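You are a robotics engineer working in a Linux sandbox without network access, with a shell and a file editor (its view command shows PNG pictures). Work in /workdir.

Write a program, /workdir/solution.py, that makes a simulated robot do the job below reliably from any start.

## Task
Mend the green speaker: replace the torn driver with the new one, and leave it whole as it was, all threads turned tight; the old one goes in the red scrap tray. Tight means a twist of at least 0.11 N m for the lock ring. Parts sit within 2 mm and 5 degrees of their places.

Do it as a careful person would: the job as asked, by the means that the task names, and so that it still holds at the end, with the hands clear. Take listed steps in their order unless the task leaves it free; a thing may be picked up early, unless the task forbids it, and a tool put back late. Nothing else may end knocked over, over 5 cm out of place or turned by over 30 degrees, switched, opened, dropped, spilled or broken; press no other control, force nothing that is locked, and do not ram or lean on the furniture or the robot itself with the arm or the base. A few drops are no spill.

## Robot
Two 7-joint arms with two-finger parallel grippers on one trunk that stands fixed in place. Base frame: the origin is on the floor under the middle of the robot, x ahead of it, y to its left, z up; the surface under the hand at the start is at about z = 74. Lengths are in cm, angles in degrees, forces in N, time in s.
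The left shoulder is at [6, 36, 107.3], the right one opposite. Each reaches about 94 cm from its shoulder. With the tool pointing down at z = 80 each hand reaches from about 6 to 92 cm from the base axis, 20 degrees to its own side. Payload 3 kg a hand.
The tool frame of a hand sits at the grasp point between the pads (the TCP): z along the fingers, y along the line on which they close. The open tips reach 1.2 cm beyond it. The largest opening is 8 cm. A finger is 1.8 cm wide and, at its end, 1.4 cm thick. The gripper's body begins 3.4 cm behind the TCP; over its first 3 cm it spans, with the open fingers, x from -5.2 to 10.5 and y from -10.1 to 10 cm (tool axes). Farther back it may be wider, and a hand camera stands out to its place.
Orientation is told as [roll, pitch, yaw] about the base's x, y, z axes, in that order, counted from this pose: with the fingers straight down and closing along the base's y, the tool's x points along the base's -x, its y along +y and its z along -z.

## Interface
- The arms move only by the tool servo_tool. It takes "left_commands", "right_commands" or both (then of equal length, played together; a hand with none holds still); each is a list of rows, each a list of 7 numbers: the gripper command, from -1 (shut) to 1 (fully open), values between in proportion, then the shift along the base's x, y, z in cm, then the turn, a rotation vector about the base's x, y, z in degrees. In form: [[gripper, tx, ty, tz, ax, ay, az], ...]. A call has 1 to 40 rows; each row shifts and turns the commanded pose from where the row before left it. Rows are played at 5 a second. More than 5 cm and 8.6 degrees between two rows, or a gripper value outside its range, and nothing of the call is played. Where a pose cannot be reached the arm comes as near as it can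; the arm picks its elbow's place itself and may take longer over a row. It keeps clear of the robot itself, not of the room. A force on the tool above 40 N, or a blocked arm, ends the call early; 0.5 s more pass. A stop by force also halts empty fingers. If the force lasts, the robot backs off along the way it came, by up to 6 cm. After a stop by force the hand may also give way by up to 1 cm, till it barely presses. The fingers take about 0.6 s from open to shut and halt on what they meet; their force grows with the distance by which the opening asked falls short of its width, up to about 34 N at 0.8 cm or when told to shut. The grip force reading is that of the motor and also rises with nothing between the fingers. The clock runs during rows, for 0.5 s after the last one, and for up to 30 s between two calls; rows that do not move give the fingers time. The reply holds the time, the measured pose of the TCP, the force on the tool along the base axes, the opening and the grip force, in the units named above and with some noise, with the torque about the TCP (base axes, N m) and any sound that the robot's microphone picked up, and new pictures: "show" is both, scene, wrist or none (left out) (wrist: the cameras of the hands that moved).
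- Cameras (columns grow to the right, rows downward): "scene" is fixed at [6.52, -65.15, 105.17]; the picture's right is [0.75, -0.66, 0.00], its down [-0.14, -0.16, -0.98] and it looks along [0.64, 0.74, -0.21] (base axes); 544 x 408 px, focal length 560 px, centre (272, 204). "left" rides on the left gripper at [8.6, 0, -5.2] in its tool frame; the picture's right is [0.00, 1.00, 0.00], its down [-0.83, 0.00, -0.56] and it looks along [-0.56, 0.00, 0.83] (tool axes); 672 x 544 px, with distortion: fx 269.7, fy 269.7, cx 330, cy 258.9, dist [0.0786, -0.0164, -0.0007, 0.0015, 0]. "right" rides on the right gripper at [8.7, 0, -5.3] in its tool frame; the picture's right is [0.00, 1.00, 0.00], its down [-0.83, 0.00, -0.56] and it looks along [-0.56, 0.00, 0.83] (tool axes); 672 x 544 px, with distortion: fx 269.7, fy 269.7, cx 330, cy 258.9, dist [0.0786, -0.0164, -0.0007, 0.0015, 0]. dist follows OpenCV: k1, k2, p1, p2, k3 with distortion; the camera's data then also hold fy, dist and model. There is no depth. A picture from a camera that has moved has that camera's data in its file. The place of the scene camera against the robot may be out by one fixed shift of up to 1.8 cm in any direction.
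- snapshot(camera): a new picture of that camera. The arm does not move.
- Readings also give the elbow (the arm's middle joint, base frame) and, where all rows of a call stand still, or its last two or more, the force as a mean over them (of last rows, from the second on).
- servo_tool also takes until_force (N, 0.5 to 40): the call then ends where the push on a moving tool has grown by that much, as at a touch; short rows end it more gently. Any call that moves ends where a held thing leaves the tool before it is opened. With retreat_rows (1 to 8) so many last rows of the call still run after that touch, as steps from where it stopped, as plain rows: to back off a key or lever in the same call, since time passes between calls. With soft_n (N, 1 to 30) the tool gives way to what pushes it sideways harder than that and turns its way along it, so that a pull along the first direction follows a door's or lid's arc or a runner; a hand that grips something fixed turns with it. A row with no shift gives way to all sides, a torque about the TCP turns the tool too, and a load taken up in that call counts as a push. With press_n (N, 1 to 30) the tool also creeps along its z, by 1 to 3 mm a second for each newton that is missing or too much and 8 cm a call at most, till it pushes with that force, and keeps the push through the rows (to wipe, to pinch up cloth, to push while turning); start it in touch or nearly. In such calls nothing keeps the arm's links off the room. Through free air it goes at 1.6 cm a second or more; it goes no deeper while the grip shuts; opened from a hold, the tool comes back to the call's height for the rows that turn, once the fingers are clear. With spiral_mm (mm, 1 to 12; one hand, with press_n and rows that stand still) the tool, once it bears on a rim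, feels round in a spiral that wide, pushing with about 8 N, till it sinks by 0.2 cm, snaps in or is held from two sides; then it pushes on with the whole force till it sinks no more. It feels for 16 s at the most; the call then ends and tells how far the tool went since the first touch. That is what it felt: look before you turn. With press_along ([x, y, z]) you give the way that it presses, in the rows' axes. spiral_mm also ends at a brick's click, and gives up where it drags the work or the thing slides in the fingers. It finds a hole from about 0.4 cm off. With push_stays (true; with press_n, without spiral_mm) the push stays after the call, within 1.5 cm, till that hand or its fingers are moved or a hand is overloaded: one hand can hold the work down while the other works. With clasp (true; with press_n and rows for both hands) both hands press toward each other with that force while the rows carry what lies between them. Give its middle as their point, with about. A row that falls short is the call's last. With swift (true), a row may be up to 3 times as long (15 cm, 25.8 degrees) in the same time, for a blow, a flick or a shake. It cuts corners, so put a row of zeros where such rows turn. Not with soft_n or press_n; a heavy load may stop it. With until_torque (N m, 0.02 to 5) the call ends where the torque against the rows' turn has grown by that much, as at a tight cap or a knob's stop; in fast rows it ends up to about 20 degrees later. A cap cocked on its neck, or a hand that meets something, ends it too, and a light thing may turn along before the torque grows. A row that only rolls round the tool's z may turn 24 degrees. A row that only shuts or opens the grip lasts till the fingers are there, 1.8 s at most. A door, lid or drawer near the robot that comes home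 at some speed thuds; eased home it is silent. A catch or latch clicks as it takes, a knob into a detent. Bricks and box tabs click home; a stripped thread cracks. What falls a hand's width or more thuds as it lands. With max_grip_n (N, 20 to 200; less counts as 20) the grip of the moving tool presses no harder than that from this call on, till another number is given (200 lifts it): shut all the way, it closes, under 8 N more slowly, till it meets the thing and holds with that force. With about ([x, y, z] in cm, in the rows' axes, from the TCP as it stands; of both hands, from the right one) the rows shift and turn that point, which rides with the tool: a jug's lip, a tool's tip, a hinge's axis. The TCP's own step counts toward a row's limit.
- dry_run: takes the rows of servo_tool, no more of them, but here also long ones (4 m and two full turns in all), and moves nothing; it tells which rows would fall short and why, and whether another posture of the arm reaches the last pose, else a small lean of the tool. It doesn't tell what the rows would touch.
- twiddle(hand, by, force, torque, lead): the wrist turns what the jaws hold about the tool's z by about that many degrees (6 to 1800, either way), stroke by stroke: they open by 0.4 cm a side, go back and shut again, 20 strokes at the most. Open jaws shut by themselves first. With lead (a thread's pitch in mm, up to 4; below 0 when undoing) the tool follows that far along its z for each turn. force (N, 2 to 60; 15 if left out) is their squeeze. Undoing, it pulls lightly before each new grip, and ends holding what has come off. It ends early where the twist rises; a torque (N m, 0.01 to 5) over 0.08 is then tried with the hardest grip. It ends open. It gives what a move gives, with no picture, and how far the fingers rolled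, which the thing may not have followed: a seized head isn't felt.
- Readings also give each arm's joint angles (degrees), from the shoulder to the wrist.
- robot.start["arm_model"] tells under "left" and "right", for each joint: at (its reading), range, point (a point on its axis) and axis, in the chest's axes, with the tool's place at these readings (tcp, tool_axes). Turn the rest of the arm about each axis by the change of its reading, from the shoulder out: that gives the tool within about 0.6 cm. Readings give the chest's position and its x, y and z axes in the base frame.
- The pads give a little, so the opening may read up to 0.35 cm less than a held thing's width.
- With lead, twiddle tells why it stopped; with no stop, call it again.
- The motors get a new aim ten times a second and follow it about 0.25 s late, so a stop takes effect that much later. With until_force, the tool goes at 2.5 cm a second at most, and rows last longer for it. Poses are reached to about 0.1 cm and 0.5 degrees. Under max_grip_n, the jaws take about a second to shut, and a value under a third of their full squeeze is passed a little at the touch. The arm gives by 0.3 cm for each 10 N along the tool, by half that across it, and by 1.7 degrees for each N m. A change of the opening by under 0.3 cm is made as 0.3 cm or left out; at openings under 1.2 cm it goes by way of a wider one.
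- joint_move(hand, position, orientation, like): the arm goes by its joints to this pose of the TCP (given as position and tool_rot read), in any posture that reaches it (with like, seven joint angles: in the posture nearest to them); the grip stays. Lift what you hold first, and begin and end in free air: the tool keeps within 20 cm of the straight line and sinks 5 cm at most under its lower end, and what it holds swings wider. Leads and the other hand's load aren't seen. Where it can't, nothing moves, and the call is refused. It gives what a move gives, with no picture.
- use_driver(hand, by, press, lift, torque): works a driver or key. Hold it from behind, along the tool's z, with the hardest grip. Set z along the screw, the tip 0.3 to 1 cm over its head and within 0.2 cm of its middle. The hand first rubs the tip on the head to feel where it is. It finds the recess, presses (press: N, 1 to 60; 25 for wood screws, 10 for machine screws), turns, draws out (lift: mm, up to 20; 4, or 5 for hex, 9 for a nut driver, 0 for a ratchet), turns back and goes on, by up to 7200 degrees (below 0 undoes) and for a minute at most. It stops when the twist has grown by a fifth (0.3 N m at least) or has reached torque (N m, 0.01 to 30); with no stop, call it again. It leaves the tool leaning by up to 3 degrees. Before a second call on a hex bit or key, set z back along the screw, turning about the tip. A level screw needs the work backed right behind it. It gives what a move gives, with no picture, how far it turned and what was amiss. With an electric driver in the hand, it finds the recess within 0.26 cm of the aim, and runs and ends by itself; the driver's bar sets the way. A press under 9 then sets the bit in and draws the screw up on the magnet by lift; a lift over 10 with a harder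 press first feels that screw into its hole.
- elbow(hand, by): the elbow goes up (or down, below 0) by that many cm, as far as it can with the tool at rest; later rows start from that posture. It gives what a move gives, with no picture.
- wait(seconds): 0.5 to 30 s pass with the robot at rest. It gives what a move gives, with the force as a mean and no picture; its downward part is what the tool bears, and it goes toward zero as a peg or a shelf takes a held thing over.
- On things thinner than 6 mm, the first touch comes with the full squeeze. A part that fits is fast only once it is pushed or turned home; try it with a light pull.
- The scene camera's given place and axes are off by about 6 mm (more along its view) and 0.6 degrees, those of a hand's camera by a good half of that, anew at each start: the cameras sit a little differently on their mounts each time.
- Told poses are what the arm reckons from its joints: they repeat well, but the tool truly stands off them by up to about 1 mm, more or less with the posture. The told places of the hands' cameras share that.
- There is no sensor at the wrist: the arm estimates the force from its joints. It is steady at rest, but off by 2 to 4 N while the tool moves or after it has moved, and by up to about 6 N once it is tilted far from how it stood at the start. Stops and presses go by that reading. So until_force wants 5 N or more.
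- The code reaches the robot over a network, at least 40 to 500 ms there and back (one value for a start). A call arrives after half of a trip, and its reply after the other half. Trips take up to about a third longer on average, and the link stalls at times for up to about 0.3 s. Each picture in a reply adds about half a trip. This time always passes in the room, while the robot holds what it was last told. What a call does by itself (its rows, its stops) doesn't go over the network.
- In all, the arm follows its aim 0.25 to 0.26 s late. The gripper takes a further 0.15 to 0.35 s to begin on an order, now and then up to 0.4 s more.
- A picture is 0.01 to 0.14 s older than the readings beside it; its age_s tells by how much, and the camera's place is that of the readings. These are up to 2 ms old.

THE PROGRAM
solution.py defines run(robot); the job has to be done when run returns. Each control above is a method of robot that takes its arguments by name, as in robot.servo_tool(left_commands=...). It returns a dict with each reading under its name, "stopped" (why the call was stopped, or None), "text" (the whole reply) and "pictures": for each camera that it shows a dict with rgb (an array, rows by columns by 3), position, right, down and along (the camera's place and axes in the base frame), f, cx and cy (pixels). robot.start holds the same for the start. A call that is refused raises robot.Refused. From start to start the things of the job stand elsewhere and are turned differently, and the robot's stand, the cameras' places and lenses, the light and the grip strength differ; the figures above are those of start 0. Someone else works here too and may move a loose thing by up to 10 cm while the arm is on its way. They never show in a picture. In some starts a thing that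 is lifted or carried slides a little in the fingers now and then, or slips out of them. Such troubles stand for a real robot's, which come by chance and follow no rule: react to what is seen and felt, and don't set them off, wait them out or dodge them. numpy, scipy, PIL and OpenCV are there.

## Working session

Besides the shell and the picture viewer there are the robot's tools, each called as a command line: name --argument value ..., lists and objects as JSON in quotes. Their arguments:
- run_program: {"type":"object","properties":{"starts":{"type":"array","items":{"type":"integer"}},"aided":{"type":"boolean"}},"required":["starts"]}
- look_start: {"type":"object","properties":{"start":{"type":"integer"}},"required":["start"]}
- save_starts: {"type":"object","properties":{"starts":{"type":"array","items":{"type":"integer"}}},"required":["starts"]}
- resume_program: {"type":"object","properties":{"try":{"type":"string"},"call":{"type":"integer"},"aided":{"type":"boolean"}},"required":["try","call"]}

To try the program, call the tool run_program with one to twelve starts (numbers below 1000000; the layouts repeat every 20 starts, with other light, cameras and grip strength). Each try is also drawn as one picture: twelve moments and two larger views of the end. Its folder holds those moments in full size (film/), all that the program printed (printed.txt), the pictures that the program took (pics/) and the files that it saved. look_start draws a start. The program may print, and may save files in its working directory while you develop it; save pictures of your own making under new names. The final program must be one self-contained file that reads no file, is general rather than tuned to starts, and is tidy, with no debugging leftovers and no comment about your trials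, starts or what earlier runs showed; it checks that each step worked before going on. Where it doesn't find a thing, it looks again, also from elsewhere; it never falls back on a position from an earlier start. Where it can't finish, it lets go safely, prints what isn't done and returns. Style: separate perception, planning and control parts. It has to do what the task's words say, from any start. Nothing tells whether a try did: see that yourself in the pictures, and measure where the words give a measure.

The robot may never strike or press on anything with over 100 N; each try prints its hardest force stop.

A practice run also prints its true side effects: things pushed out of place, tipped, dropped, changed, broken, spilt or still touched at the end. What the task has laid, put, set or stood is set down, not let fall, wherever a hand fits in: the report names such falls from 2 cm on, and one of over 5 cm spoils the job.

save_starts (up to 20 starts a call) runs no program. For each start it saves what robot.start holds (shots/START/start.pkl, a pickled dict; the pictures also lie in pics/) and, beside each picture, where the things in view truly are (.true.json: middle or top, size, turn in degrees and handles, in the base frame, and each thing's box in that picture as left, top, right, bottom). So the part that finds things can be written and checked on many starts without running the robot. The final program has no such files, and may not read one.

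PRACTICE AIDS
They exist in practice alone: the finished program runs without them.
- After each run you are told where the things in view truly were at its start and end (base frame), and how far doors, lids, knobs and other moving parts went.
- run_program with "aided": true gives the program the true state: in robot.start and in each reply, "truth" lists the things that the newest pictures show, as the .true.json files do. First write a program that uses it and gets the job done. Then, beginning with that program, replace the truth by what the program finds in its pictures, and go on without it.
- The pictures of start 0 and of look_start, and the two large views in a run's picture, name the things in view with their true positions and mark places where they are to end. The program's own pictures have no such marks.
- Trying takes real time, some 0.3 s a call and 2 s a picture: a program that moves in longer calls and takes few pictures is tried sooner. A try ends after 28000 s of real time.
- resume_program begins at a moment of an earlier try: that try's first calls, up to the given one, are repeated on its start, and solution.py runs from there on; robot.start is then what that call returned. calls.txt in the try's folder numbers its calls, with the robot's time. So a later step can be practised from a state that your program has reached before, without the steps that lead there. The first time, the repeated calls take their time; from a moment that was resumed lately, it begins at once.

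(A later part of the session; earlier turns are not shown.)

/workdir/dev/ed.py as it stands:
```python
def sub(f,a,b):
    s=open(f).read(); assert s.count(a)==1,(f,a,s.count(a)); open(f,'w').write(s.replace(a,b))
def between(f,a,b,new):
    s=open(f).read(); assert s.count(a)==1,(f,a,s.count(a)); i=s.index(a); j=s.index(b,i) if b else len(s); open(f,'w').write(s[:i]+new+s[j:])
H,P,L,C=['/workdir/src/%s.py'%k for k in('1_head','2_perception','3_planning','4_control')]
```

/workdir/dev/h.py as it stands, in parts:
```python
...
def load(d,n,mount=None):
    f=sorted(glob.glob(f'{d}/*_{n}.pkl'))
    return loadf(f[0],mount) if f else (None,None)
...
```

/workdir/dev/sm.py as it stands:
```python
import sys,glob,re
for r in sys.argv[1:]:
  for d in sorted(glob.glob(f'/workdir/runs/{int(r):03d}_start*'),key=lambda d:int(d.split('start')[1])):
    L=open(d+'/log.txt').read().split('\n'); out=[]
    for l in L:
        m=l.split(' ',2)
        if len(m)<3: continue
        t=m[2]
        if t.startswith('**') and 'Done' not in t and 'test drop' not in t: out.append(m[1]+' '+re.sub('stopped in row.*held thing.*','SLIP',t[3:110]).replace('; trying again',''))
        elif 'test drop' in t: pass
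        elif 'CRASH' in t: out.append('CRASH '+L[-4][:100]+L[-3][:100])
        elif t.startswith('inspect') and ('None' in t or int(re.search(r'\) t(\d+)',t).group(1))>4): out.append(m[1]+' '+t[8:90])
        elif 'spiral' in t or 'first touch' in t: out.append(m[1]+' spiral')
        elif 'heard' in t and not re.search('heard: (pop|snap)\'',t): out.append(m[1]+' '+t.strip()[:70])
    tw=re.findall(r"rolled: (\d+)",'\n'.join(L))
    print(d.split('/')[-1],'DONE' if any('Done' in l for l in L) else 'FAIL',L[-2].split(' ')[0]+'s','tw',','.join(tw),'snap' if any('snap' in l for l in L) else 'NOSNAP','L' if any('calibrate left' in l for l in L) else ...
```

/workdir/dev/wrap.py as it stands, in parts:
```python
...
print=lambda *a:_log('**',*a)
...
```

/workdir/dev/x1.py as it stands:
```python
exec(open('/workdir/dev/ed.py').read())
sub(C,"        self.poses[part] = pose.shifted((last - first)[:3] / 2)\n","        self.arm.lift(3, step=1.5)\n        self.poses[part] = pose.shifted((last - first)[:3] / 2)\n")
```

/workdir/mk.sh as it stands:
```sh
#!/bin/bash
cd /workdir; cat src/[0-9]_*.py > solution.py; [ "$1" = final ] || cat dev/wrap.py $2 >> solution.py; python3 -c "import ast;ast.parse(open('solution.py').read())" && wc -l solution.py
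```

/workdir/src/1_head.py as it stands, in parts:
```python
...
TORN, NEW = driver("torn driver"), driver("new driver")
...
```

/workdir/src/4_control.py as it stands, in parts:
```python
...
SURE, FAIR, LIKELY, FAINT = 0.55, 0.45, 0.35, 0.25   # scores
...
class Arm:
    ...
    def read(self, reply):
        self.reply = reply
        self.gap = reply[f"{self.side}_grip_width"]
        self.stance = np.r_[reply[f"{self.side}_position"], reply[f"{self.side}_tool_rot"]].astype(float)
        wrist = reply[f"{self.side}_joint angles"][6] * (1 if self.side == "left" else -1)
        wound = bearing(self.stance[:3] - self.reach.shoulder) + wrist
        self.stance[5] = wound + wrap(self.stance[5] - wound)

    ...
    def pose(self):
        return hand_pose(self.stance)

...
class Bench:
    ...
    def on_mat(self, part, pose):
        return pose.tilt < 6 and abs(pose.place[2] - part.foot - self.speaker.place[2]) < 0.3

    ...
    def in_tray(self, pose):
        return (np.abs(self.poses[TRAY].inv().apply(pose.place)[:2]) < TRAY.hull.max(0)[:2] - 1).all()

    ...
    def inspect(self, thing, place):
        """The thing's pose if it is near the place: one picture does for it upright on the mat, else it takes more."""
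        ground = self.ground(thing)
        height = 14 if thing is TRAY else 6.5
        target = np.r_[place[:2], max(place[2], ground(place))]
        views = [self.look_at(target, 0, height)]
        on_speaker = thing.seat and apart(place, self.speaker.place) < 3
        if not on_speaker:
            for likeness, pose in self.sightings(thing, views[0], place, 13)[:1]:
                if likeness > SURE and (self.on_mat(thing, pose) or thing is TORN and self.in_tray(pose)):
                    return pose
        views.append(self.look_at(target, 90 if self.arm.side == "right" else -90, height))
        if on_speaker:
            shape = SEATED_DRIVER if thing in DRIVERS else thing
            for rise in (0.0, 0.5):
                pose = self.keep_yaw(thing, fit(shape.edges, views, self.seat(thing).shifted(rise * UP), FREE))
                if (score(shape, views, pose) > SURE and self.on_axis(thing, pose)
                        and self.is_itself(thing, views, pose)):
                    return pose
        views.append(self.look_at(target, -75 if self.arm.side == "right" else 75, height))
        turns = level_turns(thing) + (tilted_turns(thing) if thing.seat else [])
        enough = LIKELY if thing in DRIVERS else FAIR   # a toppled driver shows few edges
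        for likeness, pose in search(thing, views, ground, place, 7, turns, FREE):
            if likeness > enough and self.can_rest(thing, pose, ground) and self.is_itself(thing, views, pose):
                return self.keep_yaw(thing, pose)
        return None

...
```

```bash
cd /workdir && cat > /tmp/e.py <<'EOF'
exec(open('/workdir/dev/ed.py').read())
sub(C,'''                if likeness > SURE and (self.on_mat(thing, pose) or thing is TORN and self.in_tray(pose)):
                    return pose
''','''                if likeness > SURE:
                    if self.on_mat(thing, pose) or thing is TORN and self.in_tray(pose):
                        return pose
                    place = target = pose.place
''')
EOF
python3 /tmp/e.py; ./mk.sh dev dev/drop.py; awk 'length>120{print FILENAME": "FNR}' src/*.py; cat dev/drop.py; cat dev/wrap.py; sed -n 1,12p runs/054_start126/calls.txt; grep -n "" runs/054_start126/calls.txt | sed -n 85,96p
```

```text
1556 solution.py

# ---- dev: test the recovery by letting parts go in mid-carry
import os as _os
_RNG=np.random.default_rng(int(_os.getcwd().split('start')[-1])); _DROP=[None]; _DONE=set()
_carry=Repair.carry
def _c(self,goals,seating,clearance):
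    key=(self.load.name,seating)
    if key not in _DONE and _RNG.random()<_PDROP: _DROP[0]=_RNG.random()**1.3
    _DONE.add(key)
    try: return _carry(self,goals,seating,clearance)
    finally: _DROP[0]=None
Repair.carry=_c
_move=Arm.move
def _m(self,goal,step=3.0,**o):
    d=apart(goal,self.stance)
    if _DROP[0] is None or d<3: return _move(self,goal,step,**o)
    f=_DROP[0]; _DROP[0]=None; j=_J[0]
    towards=apart(goal[:3],j.speaker.place)<apart(self.stance[:3],j.speaker.place)
    at=f*min(d,11); at=d-at if towards else at
    n=max(1,int(d/step)); row=[*((goal-self.stance)[:3]/n),0,0,0]; k=int(at/d*n); g=min(1,2*(self.gap+0.9)/8-1)
    rows=[[-1,*row]]*max(k-2,0)+[[g,*row]]*min(3,n-max(k-2,0))+[[g,*STILL]]*3
    self.read(self.robot.servo_tool(**{self.side+'_commands':[[float(x) for x in r] for r in rows]})); self.command=g
    _log('** DROP',j.load.name,_st(self.stance)); raise Mishap('test drop')
Arm.move=_m
_PDROP=0.6


# ---- development logging (not part of the final program)
import pickle as _pk, time as _time, traceback as _tb
_F=[None]; _T={}; _J=[None]; _LOOKS=[]; _N=[0]; _TM=[0.]
_NM={'grille':'green grille','lock ring':'lock ring','gasket':'orange gasket','torn driver':'torn driver','new driver':'new driver','scrap tray':'red scrap tray'}
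def _log(*a):
    if _F[0] is None: _F[0]=open('log.txt','w')
    _F[0].write(f'{_TM[0]:.0f} #{_N[0]} '+' '.join(map(str,a))+'\n'); _F[0].flush()
print=lambda *a:_log('**',*a)
def _r(v,n=2): return '('+','.join(f'{x:.{n}f}' for x in v)+')'
def _S(): return _J[0].speaker.place if _J[0] and _J[0].speaker else np.zeros(3)
def _p(p): return 'None' if p is None else f'{_r(p.place-_S())} t{p.tilt:.0f} y{p.yaw:.0f}'
def _st(s): return f'{_r(s[:3]-_S())}{_r(s[3:],0)}'
def _tr(th):
    t=_T.get(_NM[th.name])
    return f" | true {_r(np.array(t['centre'])-_T.get('S',0),1)} t{t['tilt']:.0f}" if t else ''
class _Robot:
    def __init__(s,r): s._r=r
    def __getattr__(s,k):
        f=getattr(s._r,k)
        if k in('start','Refused'): return f
        def g(**kw):
            _N[0]+=1; o=f(**kw); _TM[0]=o.get('time',_TM[0])
            for t in o.get('truth') or []:
                if t['name']=='leaflet' and 'leaflet' not in _T: __import__('json').dump(t,open('leaflet.json','w'))
                _T[t['name']]=t
                if t['name']=='green grille' and 'S' not in _T: _T['S']=np.r_[t['centre'][:2],74]
            if k!='snapshot':
                ex=[l[:150] for l in o['text'].split('\n') if not l.startswith(('left_','right_','time','chest','stops so','right joints','left joints')) and 'as much as was asked' not in l and 'force is a mean' not in l]
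                if ex: _log('   ~',k[:7],ex,_r(o[_J[0].arm.side+'_force'],0))
            return o
        return g
def _hook(cls,name,fmt):
    f=getattr(cls,name)
    def g(self,*a,**k):
        r=f(self,*a,**k); m=fmt(self,r,*a,**k)
        if m: _log(m)
        return r
    setattr(cls,name,g)
def _look(s,v):
    _LOOKS.append(dict(n=_N[0],side=s.side,mount=s.mount,stance=s.stance.copy(),gap=s.gap,S=_J[0].speaker and (_S(),_J[0].square),poses={t.name:(p.place,p.turn.as_rotvec()) for t,p in _J[0].poses.items()},load=_J[0].load and _J[0].load.name,truth={k:t for k,t in _T.items() if k in _NM.values()})); _pk.dump(_LOOKS,open('looks.pkl','wb'))
_hook(Arm,'look',_look)
_hook(Arm,'touch',lambda s,r,e,*a,**k:f'  touch {s.height-e:+.2f} F{_r(s.reply[s.side+"_force"],0)} {"" if s.reply["stopped"] else "NONE"}')
_hook(Arm,'twiddle',lambda s,r,**k:f'  twiddle {_st(s.stance)} gap {s.gap}')
_hook(Bench,'calibrate',lambda s,r,*a:f'calibrate {s.arm.side} {_r(r.place)} y{r.yaw:.1f} mount {_r(s.arm.mount)}')
_hook(Bench,'inspect',lambda s,r,th,pl:f'inspect {th.name} {_p(r)}'+(f' s{score(SEATED_DRIVER if th in DRIVERS and s.on_axis(th,r) else th,_V[-1:],r):.2f}' if r else '')+_tr(th))
_hook(Bench,'look_at_load',lambda s,r:f'  load {_p(r[1])} hold {_r(s.hold.place)} s{score(s.load,[r[0]],r[1]):.2f}'+_tr(s.load))
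_hook(Repair,'grasp',lambda s,r,p,*a,**k:f'  grasp {p.name} {s.arm.side} {_st(s.arm.stance)} gap {s.arm.gap} hold {_r(s.hold.place)}')
_hook(Repair,'insert',lambda s,r,p:f'  inserted {_st(s.arm.stance)}')
_hook(Repair,'let_go',lambda s,r:f'  let go {_st(raised(s.arm.stance,-3))}')
_V=[]; _ST=[]
_hook(Arm,'play',lambda s,r,*a,**k:_ST.append(s.stance.copy()))
_hook(Arm,'look',lambda s,v:_V.__setitem__(slice(None),[v]))
def run(robot):
    _J[0]=job=Repair(_Robot(robot)); t=_time.process_time()
    try: job.run()
    except Exception: _log('CRASH',_tb.format_exc())
    np.save('stances.npy',_ST); _log('cpu',round(_time.process_time()-t))
1 2.6 s servo_tool
2 4.3 s servo_tool
3 4.5 s snapshot
4 7.5 s servo_tool
5 8.6 s servo_tool
6 8.8 s snapshot
7 9.9 s servo_tool
8 11.4 s servo_tool
9 11.6 s snapshot
10 13.2 s servo_tool
11 16.5 s servo_tool
12 16.6 s snapshot
85:85 184.2 s servo_tool
86:86 185.6 s servo_tool
87:87 187.1 s servo_tool
88:88 189.2 s servo_tool
89:89 190.5 s servo_tool
90:90 194.8 s servo_tool
91:91 196.3 s servo_tool
92:92 197.7 s servo_tool
93:93 197.9 s snapshot
94:94 202.0 s servo_tool
95:95 202.2 s snapshot
96:96 203.6 s servo_tool
```

run_program --starts '[126,128,129,130]' --aided true

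```text
start 126: the program ran to its end; ended at 1032 s after 395 calls; force stops 0; side effects: mend ring on the floor; picture: runs/055_start126/film.png
truly, at the start (base frame, cm): new driver middle [63.4, -9.2, 75.3], turned 41.0 degrees; green grille middle [59.5, 7.0, 79.0], turned -90.0 degrees; scrap top [67.5, 24.0, 74.4], turned -90.0 degrees; red plug middle [50.0, 30.2, 74.5], turned 180.0 degrees; red plug middle [54.0, 31.0, 74.5], turned 180.0 degrees; red plug middle [58.0, 30.6, 74.5], turned 180.0 degrees; red scrap tray middle [67.5, 24.0, 75.5], turned -90.0 degrees; red audio lead middle [50.0, 45.6, 74.2]; red audio lead middle [54.0, 46.4, 74.2]; red audio lead middle [58.0, 46.0, 74.2]
truly, at the end (base frame, cm): new driver middle [63.5, -9.2, 75.3], turned 41.0 degrees; orange gasket middle [59.5, 7.0, 79.2], turned -90.0 degrees; lock ring middle [-42.7, 41.0, 2.3], turned 136.0 degrees; green grille middle [57.8, -6.8, 75.1], turned -167.0 degrees; torn driver middle [59.5, 7.0, 77.9], turned -90.0 degrees; scrap top [67.5, 24.0, 74.4], turned -90.0 degrees; red audio lead middle [50.0, 45.6, 74.2]; red audio lead middle [54.0, 46.4, 74.2]; red audio lead middle [58.0, 46.0, 74.2]; red plug middle [50.0, 30.2, 74.5], turned 180.0 degrees; red plug middle [54.0, 31.0, 74.5], turned 180.0 degrees; small red speaker middle [66.0, -58.5, 77.3], turned -94.0 degrees; red plug middle [58.0, 30.6, 74.5], turned 180.0 degrees

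start 128: the program ran to its end; ended at 1142 s after 490 calls; force stops 0; side effects: none; picture: runs/055_start128/film.png
truly, at the start (base frame, cm): new driver middle [78.7, -11.8, 75.3], turned -67.0 degrees; green grille middle [69.5, -3.0, 79.0], turned -90.0 degrees; scrap top [77.5, 14.0, 74.4], turned -90.0 degrees; red plug middle [60.0, 20.2, 74.5], turned -180.0 degrees; red plug middle [64.0, 21.0, 74.5], turned -180.0 degrees; red plug middle [68.0, 20.6, 74.5], turned -180.0 degrees; red audio lead middle [60.0, 35.6, 74.2]; red audio lead middle [64.0, 36.4, 74.2]; red audio lead middle [68.0, 36.0, 74.2]; red scrap tray middle [77.5, 14.0, 75.5], turned -90.0 degrees; red plug middle [60.0, 51.0, 74.5], turned 0.0 degrees; red plug middle [64.0, 51.8, 74.5], turned 0.0 degrees; red plug middle [68.0, 51.4, 74.5], turned 0.0 degrees
truly, at the end (base frame, cm): green grille middle [69.5, -3.0, 79.0], turned -90.0 degrees; torn driver middle [78.2, 14.0, 75.9], turned -133.0 degrees; scrap top [77.5, 14.1, 74.4], turned -91.0 degrees; red audio lead middle [60.0, 35.6, 74.2]; red audio lead middle [64.0, 36.4, 74.2]; slim white plug middle [66.0, 56.8, 74.4], turned -180.0 degrees; red plug middle [68.0, 51.4, 74.5], turned 0.0 degrees

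start 129: the program ran to its end; ended at 804 s after 372 calls; force stops 0; side effects: none; picture: runs/055_start129/film.png
truly, at the start (base frame, cm): new driver middle [61.1, -18.7, 75.3], turned 45.0 degrees; green grille middle [64.5, -8.0, 79.0], turned -90.0 degrees; scrap top [72.5, 9.0, 74.4], turned -90.0 degrees; red plug middle [63.0, 15.6, 74.5], turned -180.0 degrees; red plug middle [59.0, 16.0, 74.5], turned -180.0 degrees; red plug middle [55.0, 15.2, 74.5], turned -180.0 degrees; red scrap tray middle [72.5, 9.0, 75.5], turned -90.0 degrees; red audio lead middle [63.0, 31.0, 74.2]; red audio lead middle [59.0, 31.4, 74.2]; red audio lead middle [55.0, 30.6, 74.2]; leaflet middle [93.6, -0.7, 87.3], turned -77.0 degrees
truly, at the end (base frame, cm): orange gasket middle [64.5, -8.0, 79.2], turned -97.0 degrees; green grille middle [64.5, -8.0, 79.0], turned -90.0 degrees; torn driver middle [72.6, 9.2, 75.7], turned -95.0 degrees; scrap top [72.8, 9.0, 74.4], turned -90.0 degrees; slim white plug middle [53.0, 52.0, 74.4], turned -180.0 degrees; red plug middle [55.0, 46.0, 74.5], turned 0.0 degrees; slim white plug middle [57.0, 51.4, 74.4], turned -180.0 degrees; red plug middle [59.0, 46.8, 74.5], turned 0.0 degrees; slim white plug middle [61.0, 51.8, 74.4], turned -180.0 degrees; red plug middle [63.0, 46.4, 74.5], turned 0.0 degrees; red audio lead middle [55.0, 30.6, 74.2]; red audio lead middle [59.0, 31.4, 74.2]; red audio lead middle [63.0, 31.0, 74.2]

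start 130: the program ran to its end; ended at 1046 s after 407 calls; force stops 0; side effects: mend new on the floor; picture: runs/055_start130/film.png
truly, at the start (base frame, cm): new driver middle [55.8, -16.4, 75.3], turned 63.0 degrees; green grille middle [64.5, -3.0, 79.0], turned -90.0 degrees; scrap top [72.5, 14.0, 74.4], turned -90.0 degrees; red plug middle [55.0, 20.2, 74.5], turned -180.0 degrees; red plug middle [59.0, 21.0, 74.5], turned -180.0 degrees; red plug middle [63.0, 20.6, 74.5], turned -180.0 degrees; red audio lead middle [55.0, 35.6, 74.2]; red audio lead middle [59.0, 36.4, 74.2]; red audio lead middle [63.0, 36.0, 74.2]; red scrap tray middle [72.5, 14.0, 75.5], turned -90.0 degrees; red plug middle [55.0, 51.0, 74.5], turned 0.0 degrees; red plug middle [59.0, 51.8, 74.5], turned 0.0 degrees; red plug middle [63.0, 51.4, 74.5], turned 0.0 degrees
truly, at the end (base frame, cm): orange gasket middle [55.5, 4.0, 74.2], turned -90.0 degrees; lock ring middle [70.4, -17.1, 74.8], turned -144.0 degrees; green grille middle [55.8, -4.0, 75.1], turned 0.0 degrees; torn driver middle [72.7, 14.0, 75.7], turned -93.0 degrees; scrap top [72.5, 14.0, 74.4], turned -90.0 degrees; red audio lead middle [55.0, 35.6, 74.2]; red audio lead middle [59.0, 36.4, 74.2]; slim white plug middle [61.0, 56.8, 74.4], turned -180.0 degrees; red audio lead middle [63.0, 36.0, 74.2]
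```

```bash
cd /workdir && python3 dev/sm.py 055 | sed 's/ | true [^;]*//g' | cut -c1-900; grep -n "inspect\|\*\*" runs/055_start126/log.txt | head -30
```

```text
055_start126 FAIL 1032s tw  snap L #33 grille: the arm fell short of its goal; #35 DROP grille (-9.03,-0.03,8.29)(-0,0,0); #47 grille (-13.72,-0.22,1.11) t179 y-177 s0.92; #76 grille (-7.90,-13.22,3.33) t90 y31 s0.78; #90 grille: SLIP; #107 grille (-2.16,-24.28,1.14) t179 y41 s0.89; #119 grille: SLIP; #133 grille (-2.29,-24.42,1.13) t179 y40 s0.95; #168 grille (-9.03,0.00,3.28) t90 y16 s1.00; #179 grille: SLIP; #196 grille (-9.76,-4.00,1.16) t180 y45 s0.92; #231 grille (-9.19,7.22,3.29) t90 y-150 s0.87; #289 ~ servo_t ['heard: thud'] (0,-0,0); #289 DROP lock ring (-9.00,-0.01,8.12)(0,0,1); #290 ~ servo_t ['heard: thud'] (0,-0,0); #302 lock ring None; #313 lock ring None; #321 lock ring None; #332 lock ring None; #340 lock ring None; #351 lock ring None; #363 lock ring None; #373 lock ring None; #381 lock ring None; #392 lock ring None; #392 Stopped: the lock ring is not to be found. Not 
055_start128 DONE 1142s tw 814 snap L #60 DROP lock ring (-4.97,-2.52,8.42)(0,0,240); #70 lock ring (-9.01,2.71,2.04) t145 y2 s0.70; #105 lock ring (-7.54,-12.14,0.77) t179 y-180 s1.00; #138 lock ring (-0.49,-14.16,2.25) t90 y30 s1.00; #185 DROP gasket (-1.49,-4.42,7.82)(0,-0,-0); #197 gasket (0.21,-4.90,2.39) t43 y3 s0.78; #248 DROP torn driver (4.56,9.48,8.56)(0,0,-0); #259 torn driver (4.00,9.30,2.09) t67 y-7 s0.25; #286 torn driver (9.75,16.93,2.36) t64 y2 s0.43; #332 DROP gasket (-0.46,-0.19,7.61)(-0,-0,-0); #345 gasket (-0.25,-1.36,5.00) t34 y-2 s0.99; #436 spiral; #452 DROP grille (-5.52,-3.25,8.21)(0,-0,52)
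055_start129 DONE 804s tw 771 snap L #31 DROP grille (-7.44,0.02,8.19)(0,0,0); #43 grille (-12.91,-3.02,1.12) t179 y-131 s0.95; #76 grille (-9.13,6.26,2.77) t90 y99 s0.97; #256 DROP lock ring (-2.25,-0.01,8.02)(-0,-0,0); #313 DROP grille (-0.05,0.05,8.16)(0,0,152); #325 grille (-0.47,5.18,3.62) t38 y93 s0.89
055_start130 FAIL 1046s tw  snap L #32 DROP grille (-7.38,-0.01,8.31)(-0,0,0); #45 grille (-12.80,0.77,1.16) t179 y5 s0.81; #86 grille (-8.81,13.36,3.44) t90 y119 s1.00; #139 DROP lock ring (-5.00,4.70,8.32)(-0,0,0); #150 lock ring (-9.05,0.75,3.10) t180 y70 s0.96; #182 lock ring (-8.90,10.70,2.29) t90 y-90 s0.81; #260 DROP torn driver (2.72,5.69,8.51)(0,0,-0); #312 DROP new driver (-3.75,-5.80,8.47)(-0,-0,0); #323 new driver (-1.28,-8.64,1.82) t64 y35 s0.50; #337 ~ servo_t ['heard: thud'] (1,-3,-0); #337 DROP new driver (-1.03,-2.50,8.27)(0,-0,213); #338 ~ servo_t ['heard: thud'] (1,-3,-0); #350 new driver None; #362 new driver None; #370 new driver None; #380 new driver None; #396 new driver None; #404 new driver None; #404 Stopped: the new driver is not to be found. Not done: seat the new driver, put the gasket back, screw the l
2:35 #23 inspect grille (0.00,0.00,4.93) t0 y0 s1.00 | true (0.0,0.0,5.0) t0
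5:60 #33 ** grille: the arm fell short of its goal; trying again
6:64 #35 ** DROP grille (-9.03,-0.03,8.29)(-0,0,0)
7:83 #47 inspect grille (-13.72,-0.22,1.11) t179 y-177 s0.92 | true (0.0,0.0,7.8) t0
11:163 #76 inspect grille (-7.90,-13.22,3.33) t90 y31 s0.78 | true (-7.9,-13.2,3.3) t90
14:211 #90 ** grille: stopped in row 9 (right hand): the held thing left the tool; the commanded pose is now the measured one; trying again
15:243 #107 inspect grille (-2.16,-24.28,1.14) t179 y41 s0.89 | true (-2.2,-24.3,1.1) t180
18:283 #119 ** grille: stopped in row 7 (right hand): the held thing left the tool; the commanded pose is now the measured one; trying again
19:308 #133 inspect grille (-2.29,-24.42,1.13) t179 y40 s0.95 | true (-2.3,-24.4,1.1) t180
23:395 #168 inspect grille (-9.03,0.00,3.28) t90 y16 s1.00 | true (-9.0,0.0,3.3) t90
26:435 #179 ** grille: stopped in row 8 (right hand): the held thing left the tool; the commanded pose is now the measured one; trying again
27:465 #196 inspect grille (-9.76,-4.00,1.16) t180 y45 s0.92 | true (-9.9,-3.6,1.7) t172
31:552 #231 inspect grille (-9.19,7.22,3.29) t90 y-150 s0.87 | true (-9.2,7.2,3.3) t90
36:631 #264 inspect grille (-1.64,-13.83,1.15) t0 y-76 s1.00 | true (-1.7,-13.8,1.1) t0
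37:638 #268 inspect lock ring (0.02,-0.04,4.93) t1 y0 s0.66 | true (0.0,0.0,4.9) t0
42:734 #289 ** DROP lock ring (-9.00,-0.01,8.12)(0,0,1)
43:734 #289 ** lock ring: test drop; trying again
45:754 #302 inspect lock ring None | true (-102.2,34.0,-71.7) t90
46:780 #313 inspect lock ring None | true (-102.2,34.0,-71.7) t90
47:808 #321 inspect lock ring None | true (-102.2,34.0,-71.7) t90
48:837 #332 inspect lock ring None | true (-102.2,34.0,-71.7) t90
49:864 #340 inspect lock ring None | true (-102.2,34.0,-71.7) t90
50:894 #351 inspect lock ring None | true (-102.2,34.0,-71.7) t90
51:925 #363 inspect lock ring None | true (-102.2,34.0,-71.7) t90
52:950 #373 inspect lock ring None | true (-102.2,34.0,-71.7) t90
53:978 #381 inspect lock ring None | true (-102.2,34.0,-71.7) t90
54:1010 #392 inspect lock ring None | true (-102.2,34.0,-71.7) t90
55:1010 #392 ** Stopped: the lock ring is not to be found. Not done: take off the lock ring, take off the gasket, put the torn driver in the tray, seat the new driver, put the gasket back, screw the lock ring tight, snap the grille on.
```

```bash
cd /workdir && sed -n 1,8p runs/055_start126/log.txt; sed -n 1,8p runs/054_start126/log.txt; sed -n 22,38p runs/055_start126/calls.txt; python3 -c "
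import numpy as np
np.set_printoptions(precision=2,suppress=True)
s=np.load('runs/055_start126/stances.npy'); print(s[14:30])
s=np.load('runs/054_start126/stances.npy'); print(s[14:30])"; grep -l "fell short" runs/04[4-9]*/log.txt runs/05*/log.txt
```

```text
30 #19 calibrate right (59.51,6.99,78.98) y0.2 mount (-0.03,-0.06,0.48,0.41,-0.02,0.29)
35 #23 inspect grille (0.00,0.00,4.93) t0 y0 s1.00 | true (0.0,0.0,5.0) t0
50 #31   grasp grille right (-0.02,-0.01,5.41)(-0,0,0) gap 6.58 hold (0.02,0.00,-0.49)
60 #33    ~ servo_t ['heard: pop'] (1,1,-2)
60 #33 ** grille: the arm fell short of its goal; trying again
64 #35 ** DROP grille (-9.03,-0.03,8.29)(-0,0,0)
83 #47 inspect grille (-13.72,-0.22,1.11) t179 y-177 s0.92 | true (0.0,0.0,7.8) t0
117 #54   grasp grille right (-13.74,-0.46,1.66)(-0,-25,93) gap 5.6 hold (-0.02,-0.00,-0.61)
28 #18 calibrate right (59.51,6.99,79.07) y0.1 mount (-0.02,-0.02,0.39,0.37,0.01,0.22)
34 #23 inspect grille (-0.01,-0.02,4.94) t0 y0 s1.00 | true (0.0,0.0,5.0) t0
48 #30   grasp grille right (0.02,-0.01,5.41)(0,0,-0) gap 6.58 hold (-0.02,0.00,-0.47)
51 #31    ~ servo_t ['heard: pop'] (1,3,0)
55 #33 ** DROP grille (-9.98,0.02,8.22)(0,0,-0)
55 #33 ** grille: test drop; trying again
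73 #44 inspect grille (-12.36,0.12,1.13) t180 y178 s0.95 | true (0.0,0.1,7.8) t0
104 #53   grasp grille right (-12.58,0.13,1.70)(0,-25,-2) gap 6.6 hold (-0.05,-0.00,-0.61)
22 34.7 s servo_tool
23 34.9 s snapshot
24 38.4 s servo_tool
25 39.5 s servo_tool
26 39.7 s snapshot
27 43.2 s servo_tool
28 45.7 s servo_tool
29 46.8 s servo_tool
30 47.9 s servo_tool
31 49.9 s servo_tool
32 52.8 s servo_tool
33 60.2 s servo_tool
34 61.4 s servo_tool
35 63.5 s servo_tool
36 65.0 s servo_tool
37 67.1 s servo_tool
38 68.4 s servo_tool
[[59.55  6.92 86.27  0.1   0.1  90.1 ]
 [54.44  7.14 98.05  0.2  -0.2   0.3 ]
 [54.52  6.93 98.01 -0.3   0.   -0.2 ]
 [59.46  7.   83.41  0.1  -0.1   0.3 ]
 [59.57  6.99 79.42  0.1  -0.1   0.3 ]
 [59.57  6.99 79.43  0.1  -0.1   0.3 ]
 [59.48  6.98 79.44 -0.1   0.3   0.3 ]
 [59.49  6.98 79.44 -0.1   0.3   0.3 ]
 [59.49  6.98 79.45 -0.1   0.4   0.3 ]
 [59.48  7.   81.38 -0.1   0.3   0.3 ]
 [59.45  6.99 82.23 -0.1   0.3   0.3 ]
 [50.48  6.97 82.33 -0.1   0.5   0.2 ]
 [50.49  7.01 85.8  -0.1   0.5   0.2 ]
 [50.52  6.93 81.71 -0.2  -0.1   0.2 ]
 [45.83  6.81 81.69  0.1  -0.1  90.4 ]
 [45.85  6.81 81.84  0.1  -0.1  90.3 ]]
[[ 59.56   7.05  86.28   0.3    0.    90.1 ]
 [ 54.44   7.    98.22  -0.3    0.    -0.1 ]
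 [ 54.58   7.01  98.1    0.2   -0.2   -0.  ]
 [ 59.47   7.01  83.5    0.     0.     0.  ]
 [ 59.44   6.98  79.5    0.     0.     0.5 ]
 [ 59.49   7.02  79.52   0.     0.     0.  ]
 [ 59.53   6.98  79.53   0.     0.    -0.1 ]
 [ 59.52   6.97  80.54   0.     0.    -0.1 ]
 [ 59.52   7.01  82.37   0.     0.    -0.1 ]
 [ 49.54   7.01  82.34   0.     0.2   -0.2 ]
 [ 49.56   7.    85.78   0.     0.2   -0.2 ]
 [ 49.47   6.97  81.82   0.     0.1    0.3 ]
 [ 49.51   7.05  81.85   0.    -0.1   90.1 ]
 [ 57.4    5.34  81.87   0.1   -0.1   90.  ]
 [ 57.39   5.34  81.88  -0.3    0.2  -55.2 ]
 [ 49.52   6.98  81.93   0.1   -0.3  -55.3 ]]
runs/047_start106/log.txt
runs/049_start115/log.txt
runs/049_start117/log.txt
runs/051_start124/log.txt
runs/055_start126/log.txt
```

```bash
cd /workdir && grep -H -B2 "fell short" runs/04[4-9]*/log.txt runs/05*/log.txt | cut -c1-200; echo; for d in runs/04[4-6]*; do grep -H -A2 "grasp grille" $d/log.txt | head -3 | tail -2 | cut -c1-150; done | head -60
```

```text
runs/047_start106/log.txt-362 #145    ~ servo_t ['right hand out of reach, approached as far as the arm can: row 1 (row 1: joint 5 at its end (1 is at the shoulder); short by 0.4 cm and 0.0 degrees)']
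runs/047_start106/log.txt-363 #146    ~ servo_t ['right hand out of reach, approached as far as the arm can: row 3 (row 3: joint 5 at its end (1 is at the shoulder); short by 0.4 cm and 0.0 degrees)']
runs/047_start106/log.txt:363 #146 ** lock ring: the arm fell short of its goal; trying again
--
runs/047_start106/log.txt-430 #171    ~ servo_t ['right hand out of reach, approached as far as the arm can: row 3 (row 3: joint 2, 5 at its end (1 is at the shoulder); short by 0.6 cm and 1.0 degrees
runs/047_start106/log.txt-432 #172    ~ servo_t ['right hand out of reach, approached as far as the arm can: row 9 (row 9: joint 2, 5 at its end (1 is at the shoulder); short by 0.4 cm and 1.0 degrees
runs/047_start106/log.txt:432 #172 ** lock ring: the arm fell short of its goal; trying again
--
runs/047_start106/log.txt-496 #196    ~ servo_t ['right hand out of reach, approached as far as the arm can: row 3 (row 3: joint 2, 5 at its end (1 is at the shoulder); short by 0.6 cm and 1.0 degrees
runs/047_start106/log.txt-499 #197    ~ servo_t ['right hand out of reach, approached as far as the arm can: row 9 (row 9: joint 2, 5 at its end (1 is at the shoulder); short by 0.4 cm and 1.0 degrees
runs/047_start106/log.txt:499 #197 ** lock ring: the arm fell short of its goal; trying again
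--
runs/047_start106/log.txt-563 #221    ~ servo_t ['right hand out of reach, approached as far as the arm can: row 3 (row 3: joint 2, 5 at its end (1 is at the shoulder); short by 0.7 cm and 1.0 degrees
runs/047_start106/log.txt-566 #222    ~ servo_t ['right hand out of reach, approached as far as the arm can: row 9 (row 9: joint 2, 5 at its end (1 is at the shoulder); short by 0.4 cm and 1.0 degrees
runs/047_start106/log.txt:566 #222 ** lock ring: the arm fell short of its goal; trying again
--
runs/047_start106/log.txt-631 #246    ~ servo_t ['right hand out of reach, approached as far as the arm can: row 4 (row 4: joint 2, 5 at its end (1 is at the shoulder); short by 0.7 cm and 1.0 degrees
runs/047_start106/log.txt-634 #247    ~ servo_t ['right hand out of reach, approached as far as the arm can: row 10 (row 10: joint 2, 5 at its end (1 is at the shoulder); short by 0.4 cm and 1.0 degre
runs/047_start106/log.txt:634 #247 ** lock ring: the arm fell short of its goal; trying again
--
runs/047_start106/log.txt-699 #271    ~ servo_t ['right hand out of reach, approached as far as the arm can: row 1 (row 1: joint 5 at its end (1 is at the shoulder); short by 0.3 cm and 0.0 degrees)']
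runs/047_start106/log.txt-703 #272    ~ servo_t ['right hand out of reach, approached as far as the arm can: row 10 (row 10: joint 2, 5 at its end (1 is at the shoulder); short by 0.4 cm and 1.0 degre
runs/047_start106/log.txt:703 #272 ** lock ring: the arm fell short of its goal; trying again
--
runs/047_start106/log.txt-768 #297    ~ servo_t ['right hand out of reach, approached as far as the arm can: row 3 (row 3: joint 2, 5 at its end (1 is at the shoulder); short by 0.6 cm and 1.0 degrees
runs/047_start106/log.txt-771 #298    ~ servo_t ['right hand out of reach, approached as far as the arm can: row 10 (row 10: joint 2, 5 at its end (1 is at the shoulder); short by 0.4 cm and 1.0 degre
runs/047_start106/log.txt:771 #298 ** lock ring: the arm fell short of its goal; trying again
--
runs/047_start106/log.txt-835 #321    ~ servo_t ['right hand out of reach, approached as far as the arm can: row 3 (row 3: joint 2, 5 at its end (1 is at the shoulder); short by 0.6 cm and 1.0 degrees
runs/047_start106/log.txt-837 #322    ~ servo_t ['right hand out of reach, approached as far as the arm can: row 8 (row 8: joint 2, 5 at its end (1 is at the shoulder); short by 0.3 cm and 1.0 degrees
runs/047_start106/log.txt:837 #322 ** lock ring: the arm fell short of its goal; trying again
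--
runs/047_start106/log.txt-903 #347    ~ servo_t ['right hand out of reach, approached as far as the arm can: row 1 (row 1: joint 5 at its end (1 is at the shoulder); short by 0.5 cm and 0.0 degrees)']
runs/047_start106/log.txt-904 #348    ~ servo_t ['right hand out of reach, approached as far as the arm can: row 3 (row 3: joint 5 at its end (1 is at the shoulder); short by 0.4 cm and 0.0 degrees)']
runs/047_start106/log.txt:904 #348 ** lock ring: the arm fell short of its goal; trying again
--
runs/049_start115/log.txt-935 #484    ~ servo_t ['left hand out of reach, approached as far as the arm can: row 3 (row 3: joint 6 at its end (1 is at the shoulder); short by 0.4 cm and 0.0 degrees)'] 
runs/049_start115/log.txt-938 #485    ~ servo_t ['left hand out of reach, approached as far as the arm can: row 11 (row 11: joint 6 at its end (1 is at the shoulder); short by 0.4 cm and 0.0 degrees)'
runs/049_start115/log.txt:938 #485 ** lock ring: the arm fell short of its goal; trying again
--
runs/049_start117/log.txt-583 #284    ~ servo_t ['left hand out of reach, approached as far as the arm can: row 4 (row 4: the arm is stretched; short by 1.3 cm and 0.0 degrees)'] (0,0,1)
runs/049_start117/log.txt-584 #285    ~ servo_t ['left hand out of reach, approached as far as the arm can: row 2 (row 2: the arm is stretched; short by 0.8 cm and 0.0 degrees)'] (0,-0,-1)
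runs/049_start117/log.txt:584 #285 ** torn driver: the arm fell short of its goal; trying again
--
runs/049_start117/log.txt-653 #313    ~ servo_t ['left hand out of reach, approached as far as the arm can: row 3 (row 3: the arm is stretched; short by 2.2 cm and 0.0 degrees)'] (0,2,-1)
runs/049_start117/log.txt-654 #314    ~ servo_t ['left hand out of reach, approached as far as the arm can: row 1 (row 1: the arm is stretched; short by 0.6 cm and 0.0 degrees)'] (2,1,-1)
runs/049_start117/log.txt:654 #314 ** torn driver: the arm fell short of its goal; trying again
--
runs/049_start117/log.txt-810 #378    ~ servo_t ['left hand out of reach, approached as far as the arm can: row 9 (row 9: the arm is stretched; short by 0.4 cm and 1.0 degrees)'] (0,-0,-1)
runs/049_start117/log.txt-811 #379    ~ servo_t ['left hand out of reach, approached as far as the arm can: row 1 (row 1: the arm is stretched; short by 0.7 cm and 1.0 degrees)'] (-0,1,1)
runs/049_start117/log.txt:811 #379 ** torn driver: the arm fell short of its goal; trying again
--
runs/049_start117/log.txt-915 #421    ~ servo_t ['left hand out of reach, approached as far as the arm can: row 7 (row 7: the arm is stretched; short by 0.9 cm and 0.0 degrees)'] (1,-0,-1)
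runs/049_start117/log.txt-916 #422    ~ servo_t ['left hand out of reach, approached as far as the arm can: row 1 (row 1: the arm is stretched; short by 0.4 cm and 0.0 degrees)'] (2,-2,0)
runs/049_start117/log.txt:916 #422 ** torn driver: the arm fell short of its goal; trying again
--
runs/049_start117/log.txt-998 #456    ~ servo_t ['left hand out of reach, approached as far as the arm can: row 4 (row 4: the arm is stretched; short by 2.8 cm and 0.0 degrees)'] (1,2,0)
runs/049_start117/log.txt-998 #457    ~ servo_t ['left hand out of reach, approached as far as the arm can: row 1 (row 1: the arm is stretched; short by 0.6 cm and 0.0 degrees)'] (1,0,0)
runs/049_start117/log.txt:998 #457 ** torn driver: the arm fell short of its goal; trying again
--
runs/049_start117/log.txt-1045 #478    ~ servo_t ['left hand out of reach, approached as far as the arm can: row 3 (row 3: the arm is stretched; short by 1.7 cm and 0.0 degrees)'] (0,-0,-1)
runs/049_start117/log.txt-1046 #479    ~ servo_t ['left hand out of reach, approached as far as the arm can: row 2 (row 2: the arm is stretched; short by 1.0 cm and 0.0 degrees)'] (1,0,-0)
runs/049_start117/log.txt:1046 #479 ** torn driver: the arm fell short of its goal; trying again
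--
runs/049_start117/log.txt-1100 #502    ~ servo_t ['left hand out of reach, approached as far as the arm can: row 4 (row 4: the arm is stretched; short by 1.9 cm and 0.0 degrees)'] (2,-1,-1)
runs/049_start117/log.txt-1101 #503    ~ servo_t ['left hand out of reach, approached as far as the arm can: row 2 (row 2: the arm is stretched; short by 1.0 cm and 0.0 degrees)'] (2,0,-0)
runs/049_start117/log.txt:1101 #503 ** torn driver: the arm fell short of its goal; trying again
--
runs/049_start117/log.txt-1159 #527    ~ servo_t ['left hand out of reach, approached as far as the arm can: row 4 (row 4: the arm is stretched; short by 2.8 cm and 0.0 degrees)'] (0,1,-0)
runs/049_start117/log.txt-1160 #528    ~ servo_t ['left hand out of reach, approached as far as the arm can: row 1 (row 1: the arm is stretched; short by 0.5 cm and 0.0 degrees)'] (-0,0,-0)
runs/049_start117/log.txt:1160 #528 ** torn driver: the arm fell short of its goal; trying again
--
runs/049_start117/log.txt-1242 #562    ~ servo_t ['left hand out of reach, approached as far as the arm can: row 3 (row 3: the arm is stretched; short by 0.7 cm and 0.0 degrees)'] (2,0,-2)
runs/049_start117/log.txt-1243 #563    ~ servo_t ['left hand out of reach, approached as far as the arm can: row 1 (row 1: the arm is stretched; short by 0.5 cm and 0.0 degrees)'] (1,-1,1)
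runs/049_start117/log.txt:1243 #563 ** torn driver: the arm fell short of its goal; trying again
--
runs/049_start117/log.txt-1338 #601    ~ servo_t ['left hand out of reach, approached as far as the arm can: row 7 (row 7: the arm is stretched; short by 1.3 cm and 0.0 degrees)'] (0,0,1)
runs/049_start117/log.txt-1339 #602    ~ servo_t ['left hand out of reach, approached as far as the arm can: row 1 (row 1: the arm is stretched; short by 0.6 cm and 0.0 degrees)'] (1,-1,-1)
runs/049_start117/log.txt:1339 #602 ** torn driver: the arm fell short of its goal; trying again
--
runs/049_start117/log.txt-1452 #647    ~ servo_t ['left hand out of reach, approached as far as the arm can: row 3 (row 3: the arm is stretched; short by 1.8 cm and 0.0 degrees)'] (0,-1,-0)
runs/049_start117/log.txt-1453 #648    ~ servo_t ['left hand out of reach, approached as far as the arm can: row 2 (row 2: the arm is stretched; short by 0.8 cm and 0.0 degrees)'] (0,1,0)
runs/049_start117/log.txt:1453 #648 ** torn driver: the arm fell short of its goal; trying again
--
runs/051_start124/log.txt-507 #256    ~ servo_t ['right hand out of reach, approached as far as the arm can: row 1 (row 1: joint 5, 6 at its end (1 is at the shoulder); short by 2.1 cm and 1.0 degrees
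runs/051_start124/log.txt-508 #257    ~ servo_t ['right hand out of reach, approached as far as the arm can: row 3 (row 3: joint 5, 6 at its end (1 is at the shoulder); short by 0.7 cm and 1.0 degrees
runs/051_start124/log.txt:508 #257 ** lock ring: the arm fell short of its goal; trying again
--
runs/051_start124/log.txt-533 #267    ~ servo_t ['right hand out of reach, approached as far as the arm can: row 1 (row 1: joint 5, 6 at its end (1 is at the shoulder); short by 0.9 cm and 1.0 degrees
runs/051_start124/log.txt-534 #268    ~ servo_t ['right hand out of reach, approached as far as the arm can: row 2 (row 2: joint 5, 6 at its end (1 is at the shoulder); short by 1.0 cm and 1.0 degrees
runs/051_start124/log.txt:534 #268 ** lock ring: the arm fell short of its goal; trying again
--
runs/051_start124/log.txt-538 #271    ~ servo_t ['right hand out of reach, approached as far as the arm can: row 1 (row 1: joint 5, 6 at its end (1 is at the shoulder); short by 1.9 cm and 1.0 degrees
runs/051_start124/log.txt-539 #272    ~ servo_t ['right hand out of reach, approached as far as the arm can: row 2 (row 2: joint 5, 6 at its end (1 is at the shoulder); short by 1.0 cm and 1.0 degrees
runs/051_start124/log.txt:539 #272 ** lock ring: the arm fell short of its goal; trying again
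--
runs/051_start124/log.txt-542 #275    ~ servo_t ['right hand out of reach, approached as far as the arm can: row 1 (row 1: joint 5, 6 at its end (1 is at the shoulder); short by 1.9 cm and 1.0 degrees
runs/051_start124/log.txt-543 #276    ~ servo_t ['right hand out of reach, approached as far as the arm can: row 1 (row 1: joint 5, 6 at its end (1 is at the shoulder); short by 0.5 cm and 1.0 degrees
runs/051_start124/log.txt:543 #276 ** lock ring: the arm fell short of its goal; trying again
--
runs/051_start124/log.txt-547 #279    ~ servo_t ['right hand out of reach, approached as far as the arm can: row 1 (row 1: joint 5, 6 at its end (1 is at the shoulder); short by 2.4 cm and 2.0 degrees
runs/051_start124/log.txt-548 #280    ~ servo_t ['right hand out of reach, approached as far as the arm can: row 1 (row 1: joint 5, 6 at its end (1 is at the shoulder); short by 0.6 cm and 1.0 degrees
runs/051_start124/log.txt:548 #280 ** lock ring: the arm fell short of its goal; trying again
--
runs/051_start124/log.txt-551 #283    ~ servo_t ['right hand out of reach, approached as far as the arm can: row 1 (row 1: joint 5, 6 at its end (1 is at the shoulder); short by 2.4 cm and 2.0 degrees
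runs/051_start124/log.txt-552 #284    ~ servo_t ['right hand out of reach, approached as far as the arm can: row 1 (row 1: joint 5, 6 at its end (1 is at the shoulder); short by 0.6 cm and 1.0 degrees
runs/051_start124/log.txt:552 #284 ** lock ring: the arm fell short of its goal; trying again
--
runs/051_start124/log.txt-555 #287    ~ servo_t ['right hand out of reach, approached as far as the arm can: row 1 (row 1: joint 5, 6 at its end (1 is at the shoulder); short by 2.3 cm and 3.0 degrees
runs/051_start124/log.txt-556 #288    ~ servo_t ['right hand out of reach, approached as far as the arm can: row 1 (row 1: joint 5, 6 at its end (1 is at the shoulder); short by 0.6 cm and 1.0 degrees
runs/051_start124/log.txt:556 #288 ** lock ring: the arm fell short of its goal; trying again
--
runs/051_start124/log.txt-559 #291    ~ servo_t ['right hand out of reach, approached as far as the arm can: row 1 (row 1: joint 5, 6 at its end (1 is at the shoulder); short by 2.2 cm and 3.0 degrees
runs/051_start124/log.txt-560 #292    ~ servo_t ['right hand out of reach, approached as far as the arm can: row 1 (row 1: joint 5, 6 at its end (1 is at the shoulder); short by 0.7 cm and 1.0 degrees
runs/051_start124/log.txt:560 #292 ** lock ring: the arm fell short of its goal; trying again
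--
runs/051_start124/log.txt-563 #295    ~ servo_t ['right hand out of reach, approached as far as the arm can: row 1 (row 1: joint 5, 6 at its end (1 is at the shoulder); short by 2.1 cm and 3.0 degrees
runs/051_start124/log.txt-564 #296    ~ servo_t ['right hand out of reach, approached as far as the arm can: row 1 (row 1: joint 5, 6 at its end (1 is at the shoulder); short by 0.6 cm and 1.0 degrees
runs/051_start124/log.txt:564 #296 ** lock ring: the arm fell short of its goal; trying again
--
runs/051_start124/log.txt-567 #299    ~ servo_t ['right hand out of reach, approached as far as the arm can: row 1 (row 1: joint 5, 6 at its end (1 is at the shoulder); short by 2.1 cm and 3.0 degrees
runs/051_start124/log.txt-568 #300    ~ servo_t ['right hand out of reach, approached as far as the arm can: row 1 (row 1: joint 5, 6 at its end (1 is at the shoulder); short by 0.7 cm and 1.0 degrees
runs/051_start124/log.txt:568 #300 ** lock ring: the arm fell short of its goal; trying again
--
runs/051_start124/log.txt-572 #303    ~ servo_t ['right hand out of reach, approached as far as the arm can: row 1 (row 1: joint 5, 6 at its end (1 is at the shoulder); short by 2.3 cm and 3.0 degrees
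runs/051_start124/log.txt-572 #304    ~ servo_t ['right hand out of reach, approached as far as the arm can: row 1 (row 1: joint 5, 6 at its end (1 is at the shoulder); short by 0.7 cm and 1.0 degrees
runs/051_start124/log.txt:572 #304 ** The hand could not be drawn all the way back: the arm fell short of its goal.
--
runs/055_start126/log.txt-50 #31   grasp grille right (-0.02,-0.01,5.41)(-0,0,0) gap 6.58 hold (0.02,0.00,-0.49)
runs/055_start126/log.txt-60 #33    ~ servo_t ['heard: pop'] (1,1,-2)
runs/055_start126/log.txt:60 #33 ** grille: the arm fell short of its goal; trying again

runs/044_start202/log.txt-54 #29    ~ servo_t ['heard: pop'] (2,-0,-1)
runs/044_start202/log.txt-65 #34   touch +0.00 F(0,-1,-1) 
runs/045_start102/log.txt-46 #29    ~ servo_t ['heard: pop'] (-0,2,0)
runs/045_start102/log.txt-49 #31 ** DROP grille (-7.49,0.03,8.21)(0,-0,0)
runs/045_start105/log.txt-53 #31    ~ servo_t ['heard: pop'] (-1,-1,-1)
runs/045_start105/log.txt-63 #36   touch +0.01 F(-1,-0,-1) 
runs/045_start106/log.txt-61 #33    ~ servo_t ['heard: pop'] (-0,3,0)
runs/045_start106/log.txt-73 #38   touch -0.00 F(-2,2,1) 
runs/045_start109/log.txt-49 #31    ~ servo_t ['heard: pop'] (0,0,-1)
runs/045_start109/log.txt-52 #33 ** DROP grille (-9.99,0.01,8.23)(-0,-0,-0)
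runs/046_start211/log.txt-48 #29    ~ servo_t ['heard: pop'] (1,-2,0)
runs/046_start211/log.txt-58 #34   touch -0.01 F(0,-1,0) 
runs/046_start213/log.txt-46 #25    ~ servo_t ['heard: pop'] (2,2,-3)
runs/046_start213/log.txt-57 #30   touch +0.00 F(1,0,-1) 
runs/046_start214/log.txt-60 #35    ~ servo_t ['heard: pop'] (0,-0,-0)
runs/046_start214/log.txt-71 #40   touch -0.00 F(2,1,0) 
runs/046_start215/log.txt-63 #34    ~ servo_t ['heard: pop'] (0,-2,-0)
runs/046_start215/log.txt-75 #39   touch +0.01 F(-2,-1,2) 
runs/046_start216/log.txt-59 #31    ~ servo_t ['heard: pop'] (3,2,-0)
runs/046_start216/log.txt-71 #36   touch -0.01 F(1,0,2) 
runs/046_start217/log.txt-55 #33    ~ servo_t ['heard: pop'] (-0,1,-2)
runs/046_start217/log.txt-66 #38   touch -0.00 F(0,-1,0) 
runs/046_start218/log.txt-44 #27    ~ servo_t ['heard: pop'] (-2,-2,1)
runs/046_start218/log.txt-55 #32   touch -0.03 F(-2,-1,2) 
runs/046_start219/log.txt-57 #27    ~ servo_t ['heard: pop'] (-0,0,-1)
runs/046_start219/log.txt-70 #32   touch -0.01 F(0,-2,-1) 
runs/046_start220/log.txt-48 #29    ~ servo_t ['heard: pop'] (-0,1,-1)
runs/046_start220/log.txt-58 #34   touch -0.02 F(-1,-1,2) 
runs/046_start221/log.txt-54 #28    ~ servo_t ['heard: pop'] (2,1,1)
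runs/046_start221/log.txt-66 #33   touch -0.05 F(0,3,1) 
runs/046_start222/log.txt-50 #29    ~ servo_t ['heard: pop'] (1,2,-1)
runs/046_start222/log.txt-60 #34   touch +0.01 F(1,1,-0) 
runs/046_start223/log.txt-68 #35    ~ servo_t ['heard: pop'] (1,1,-1)
runs/046_start223/log.txt-79 #40   touch -0.02 F(-1,1,1) 
```

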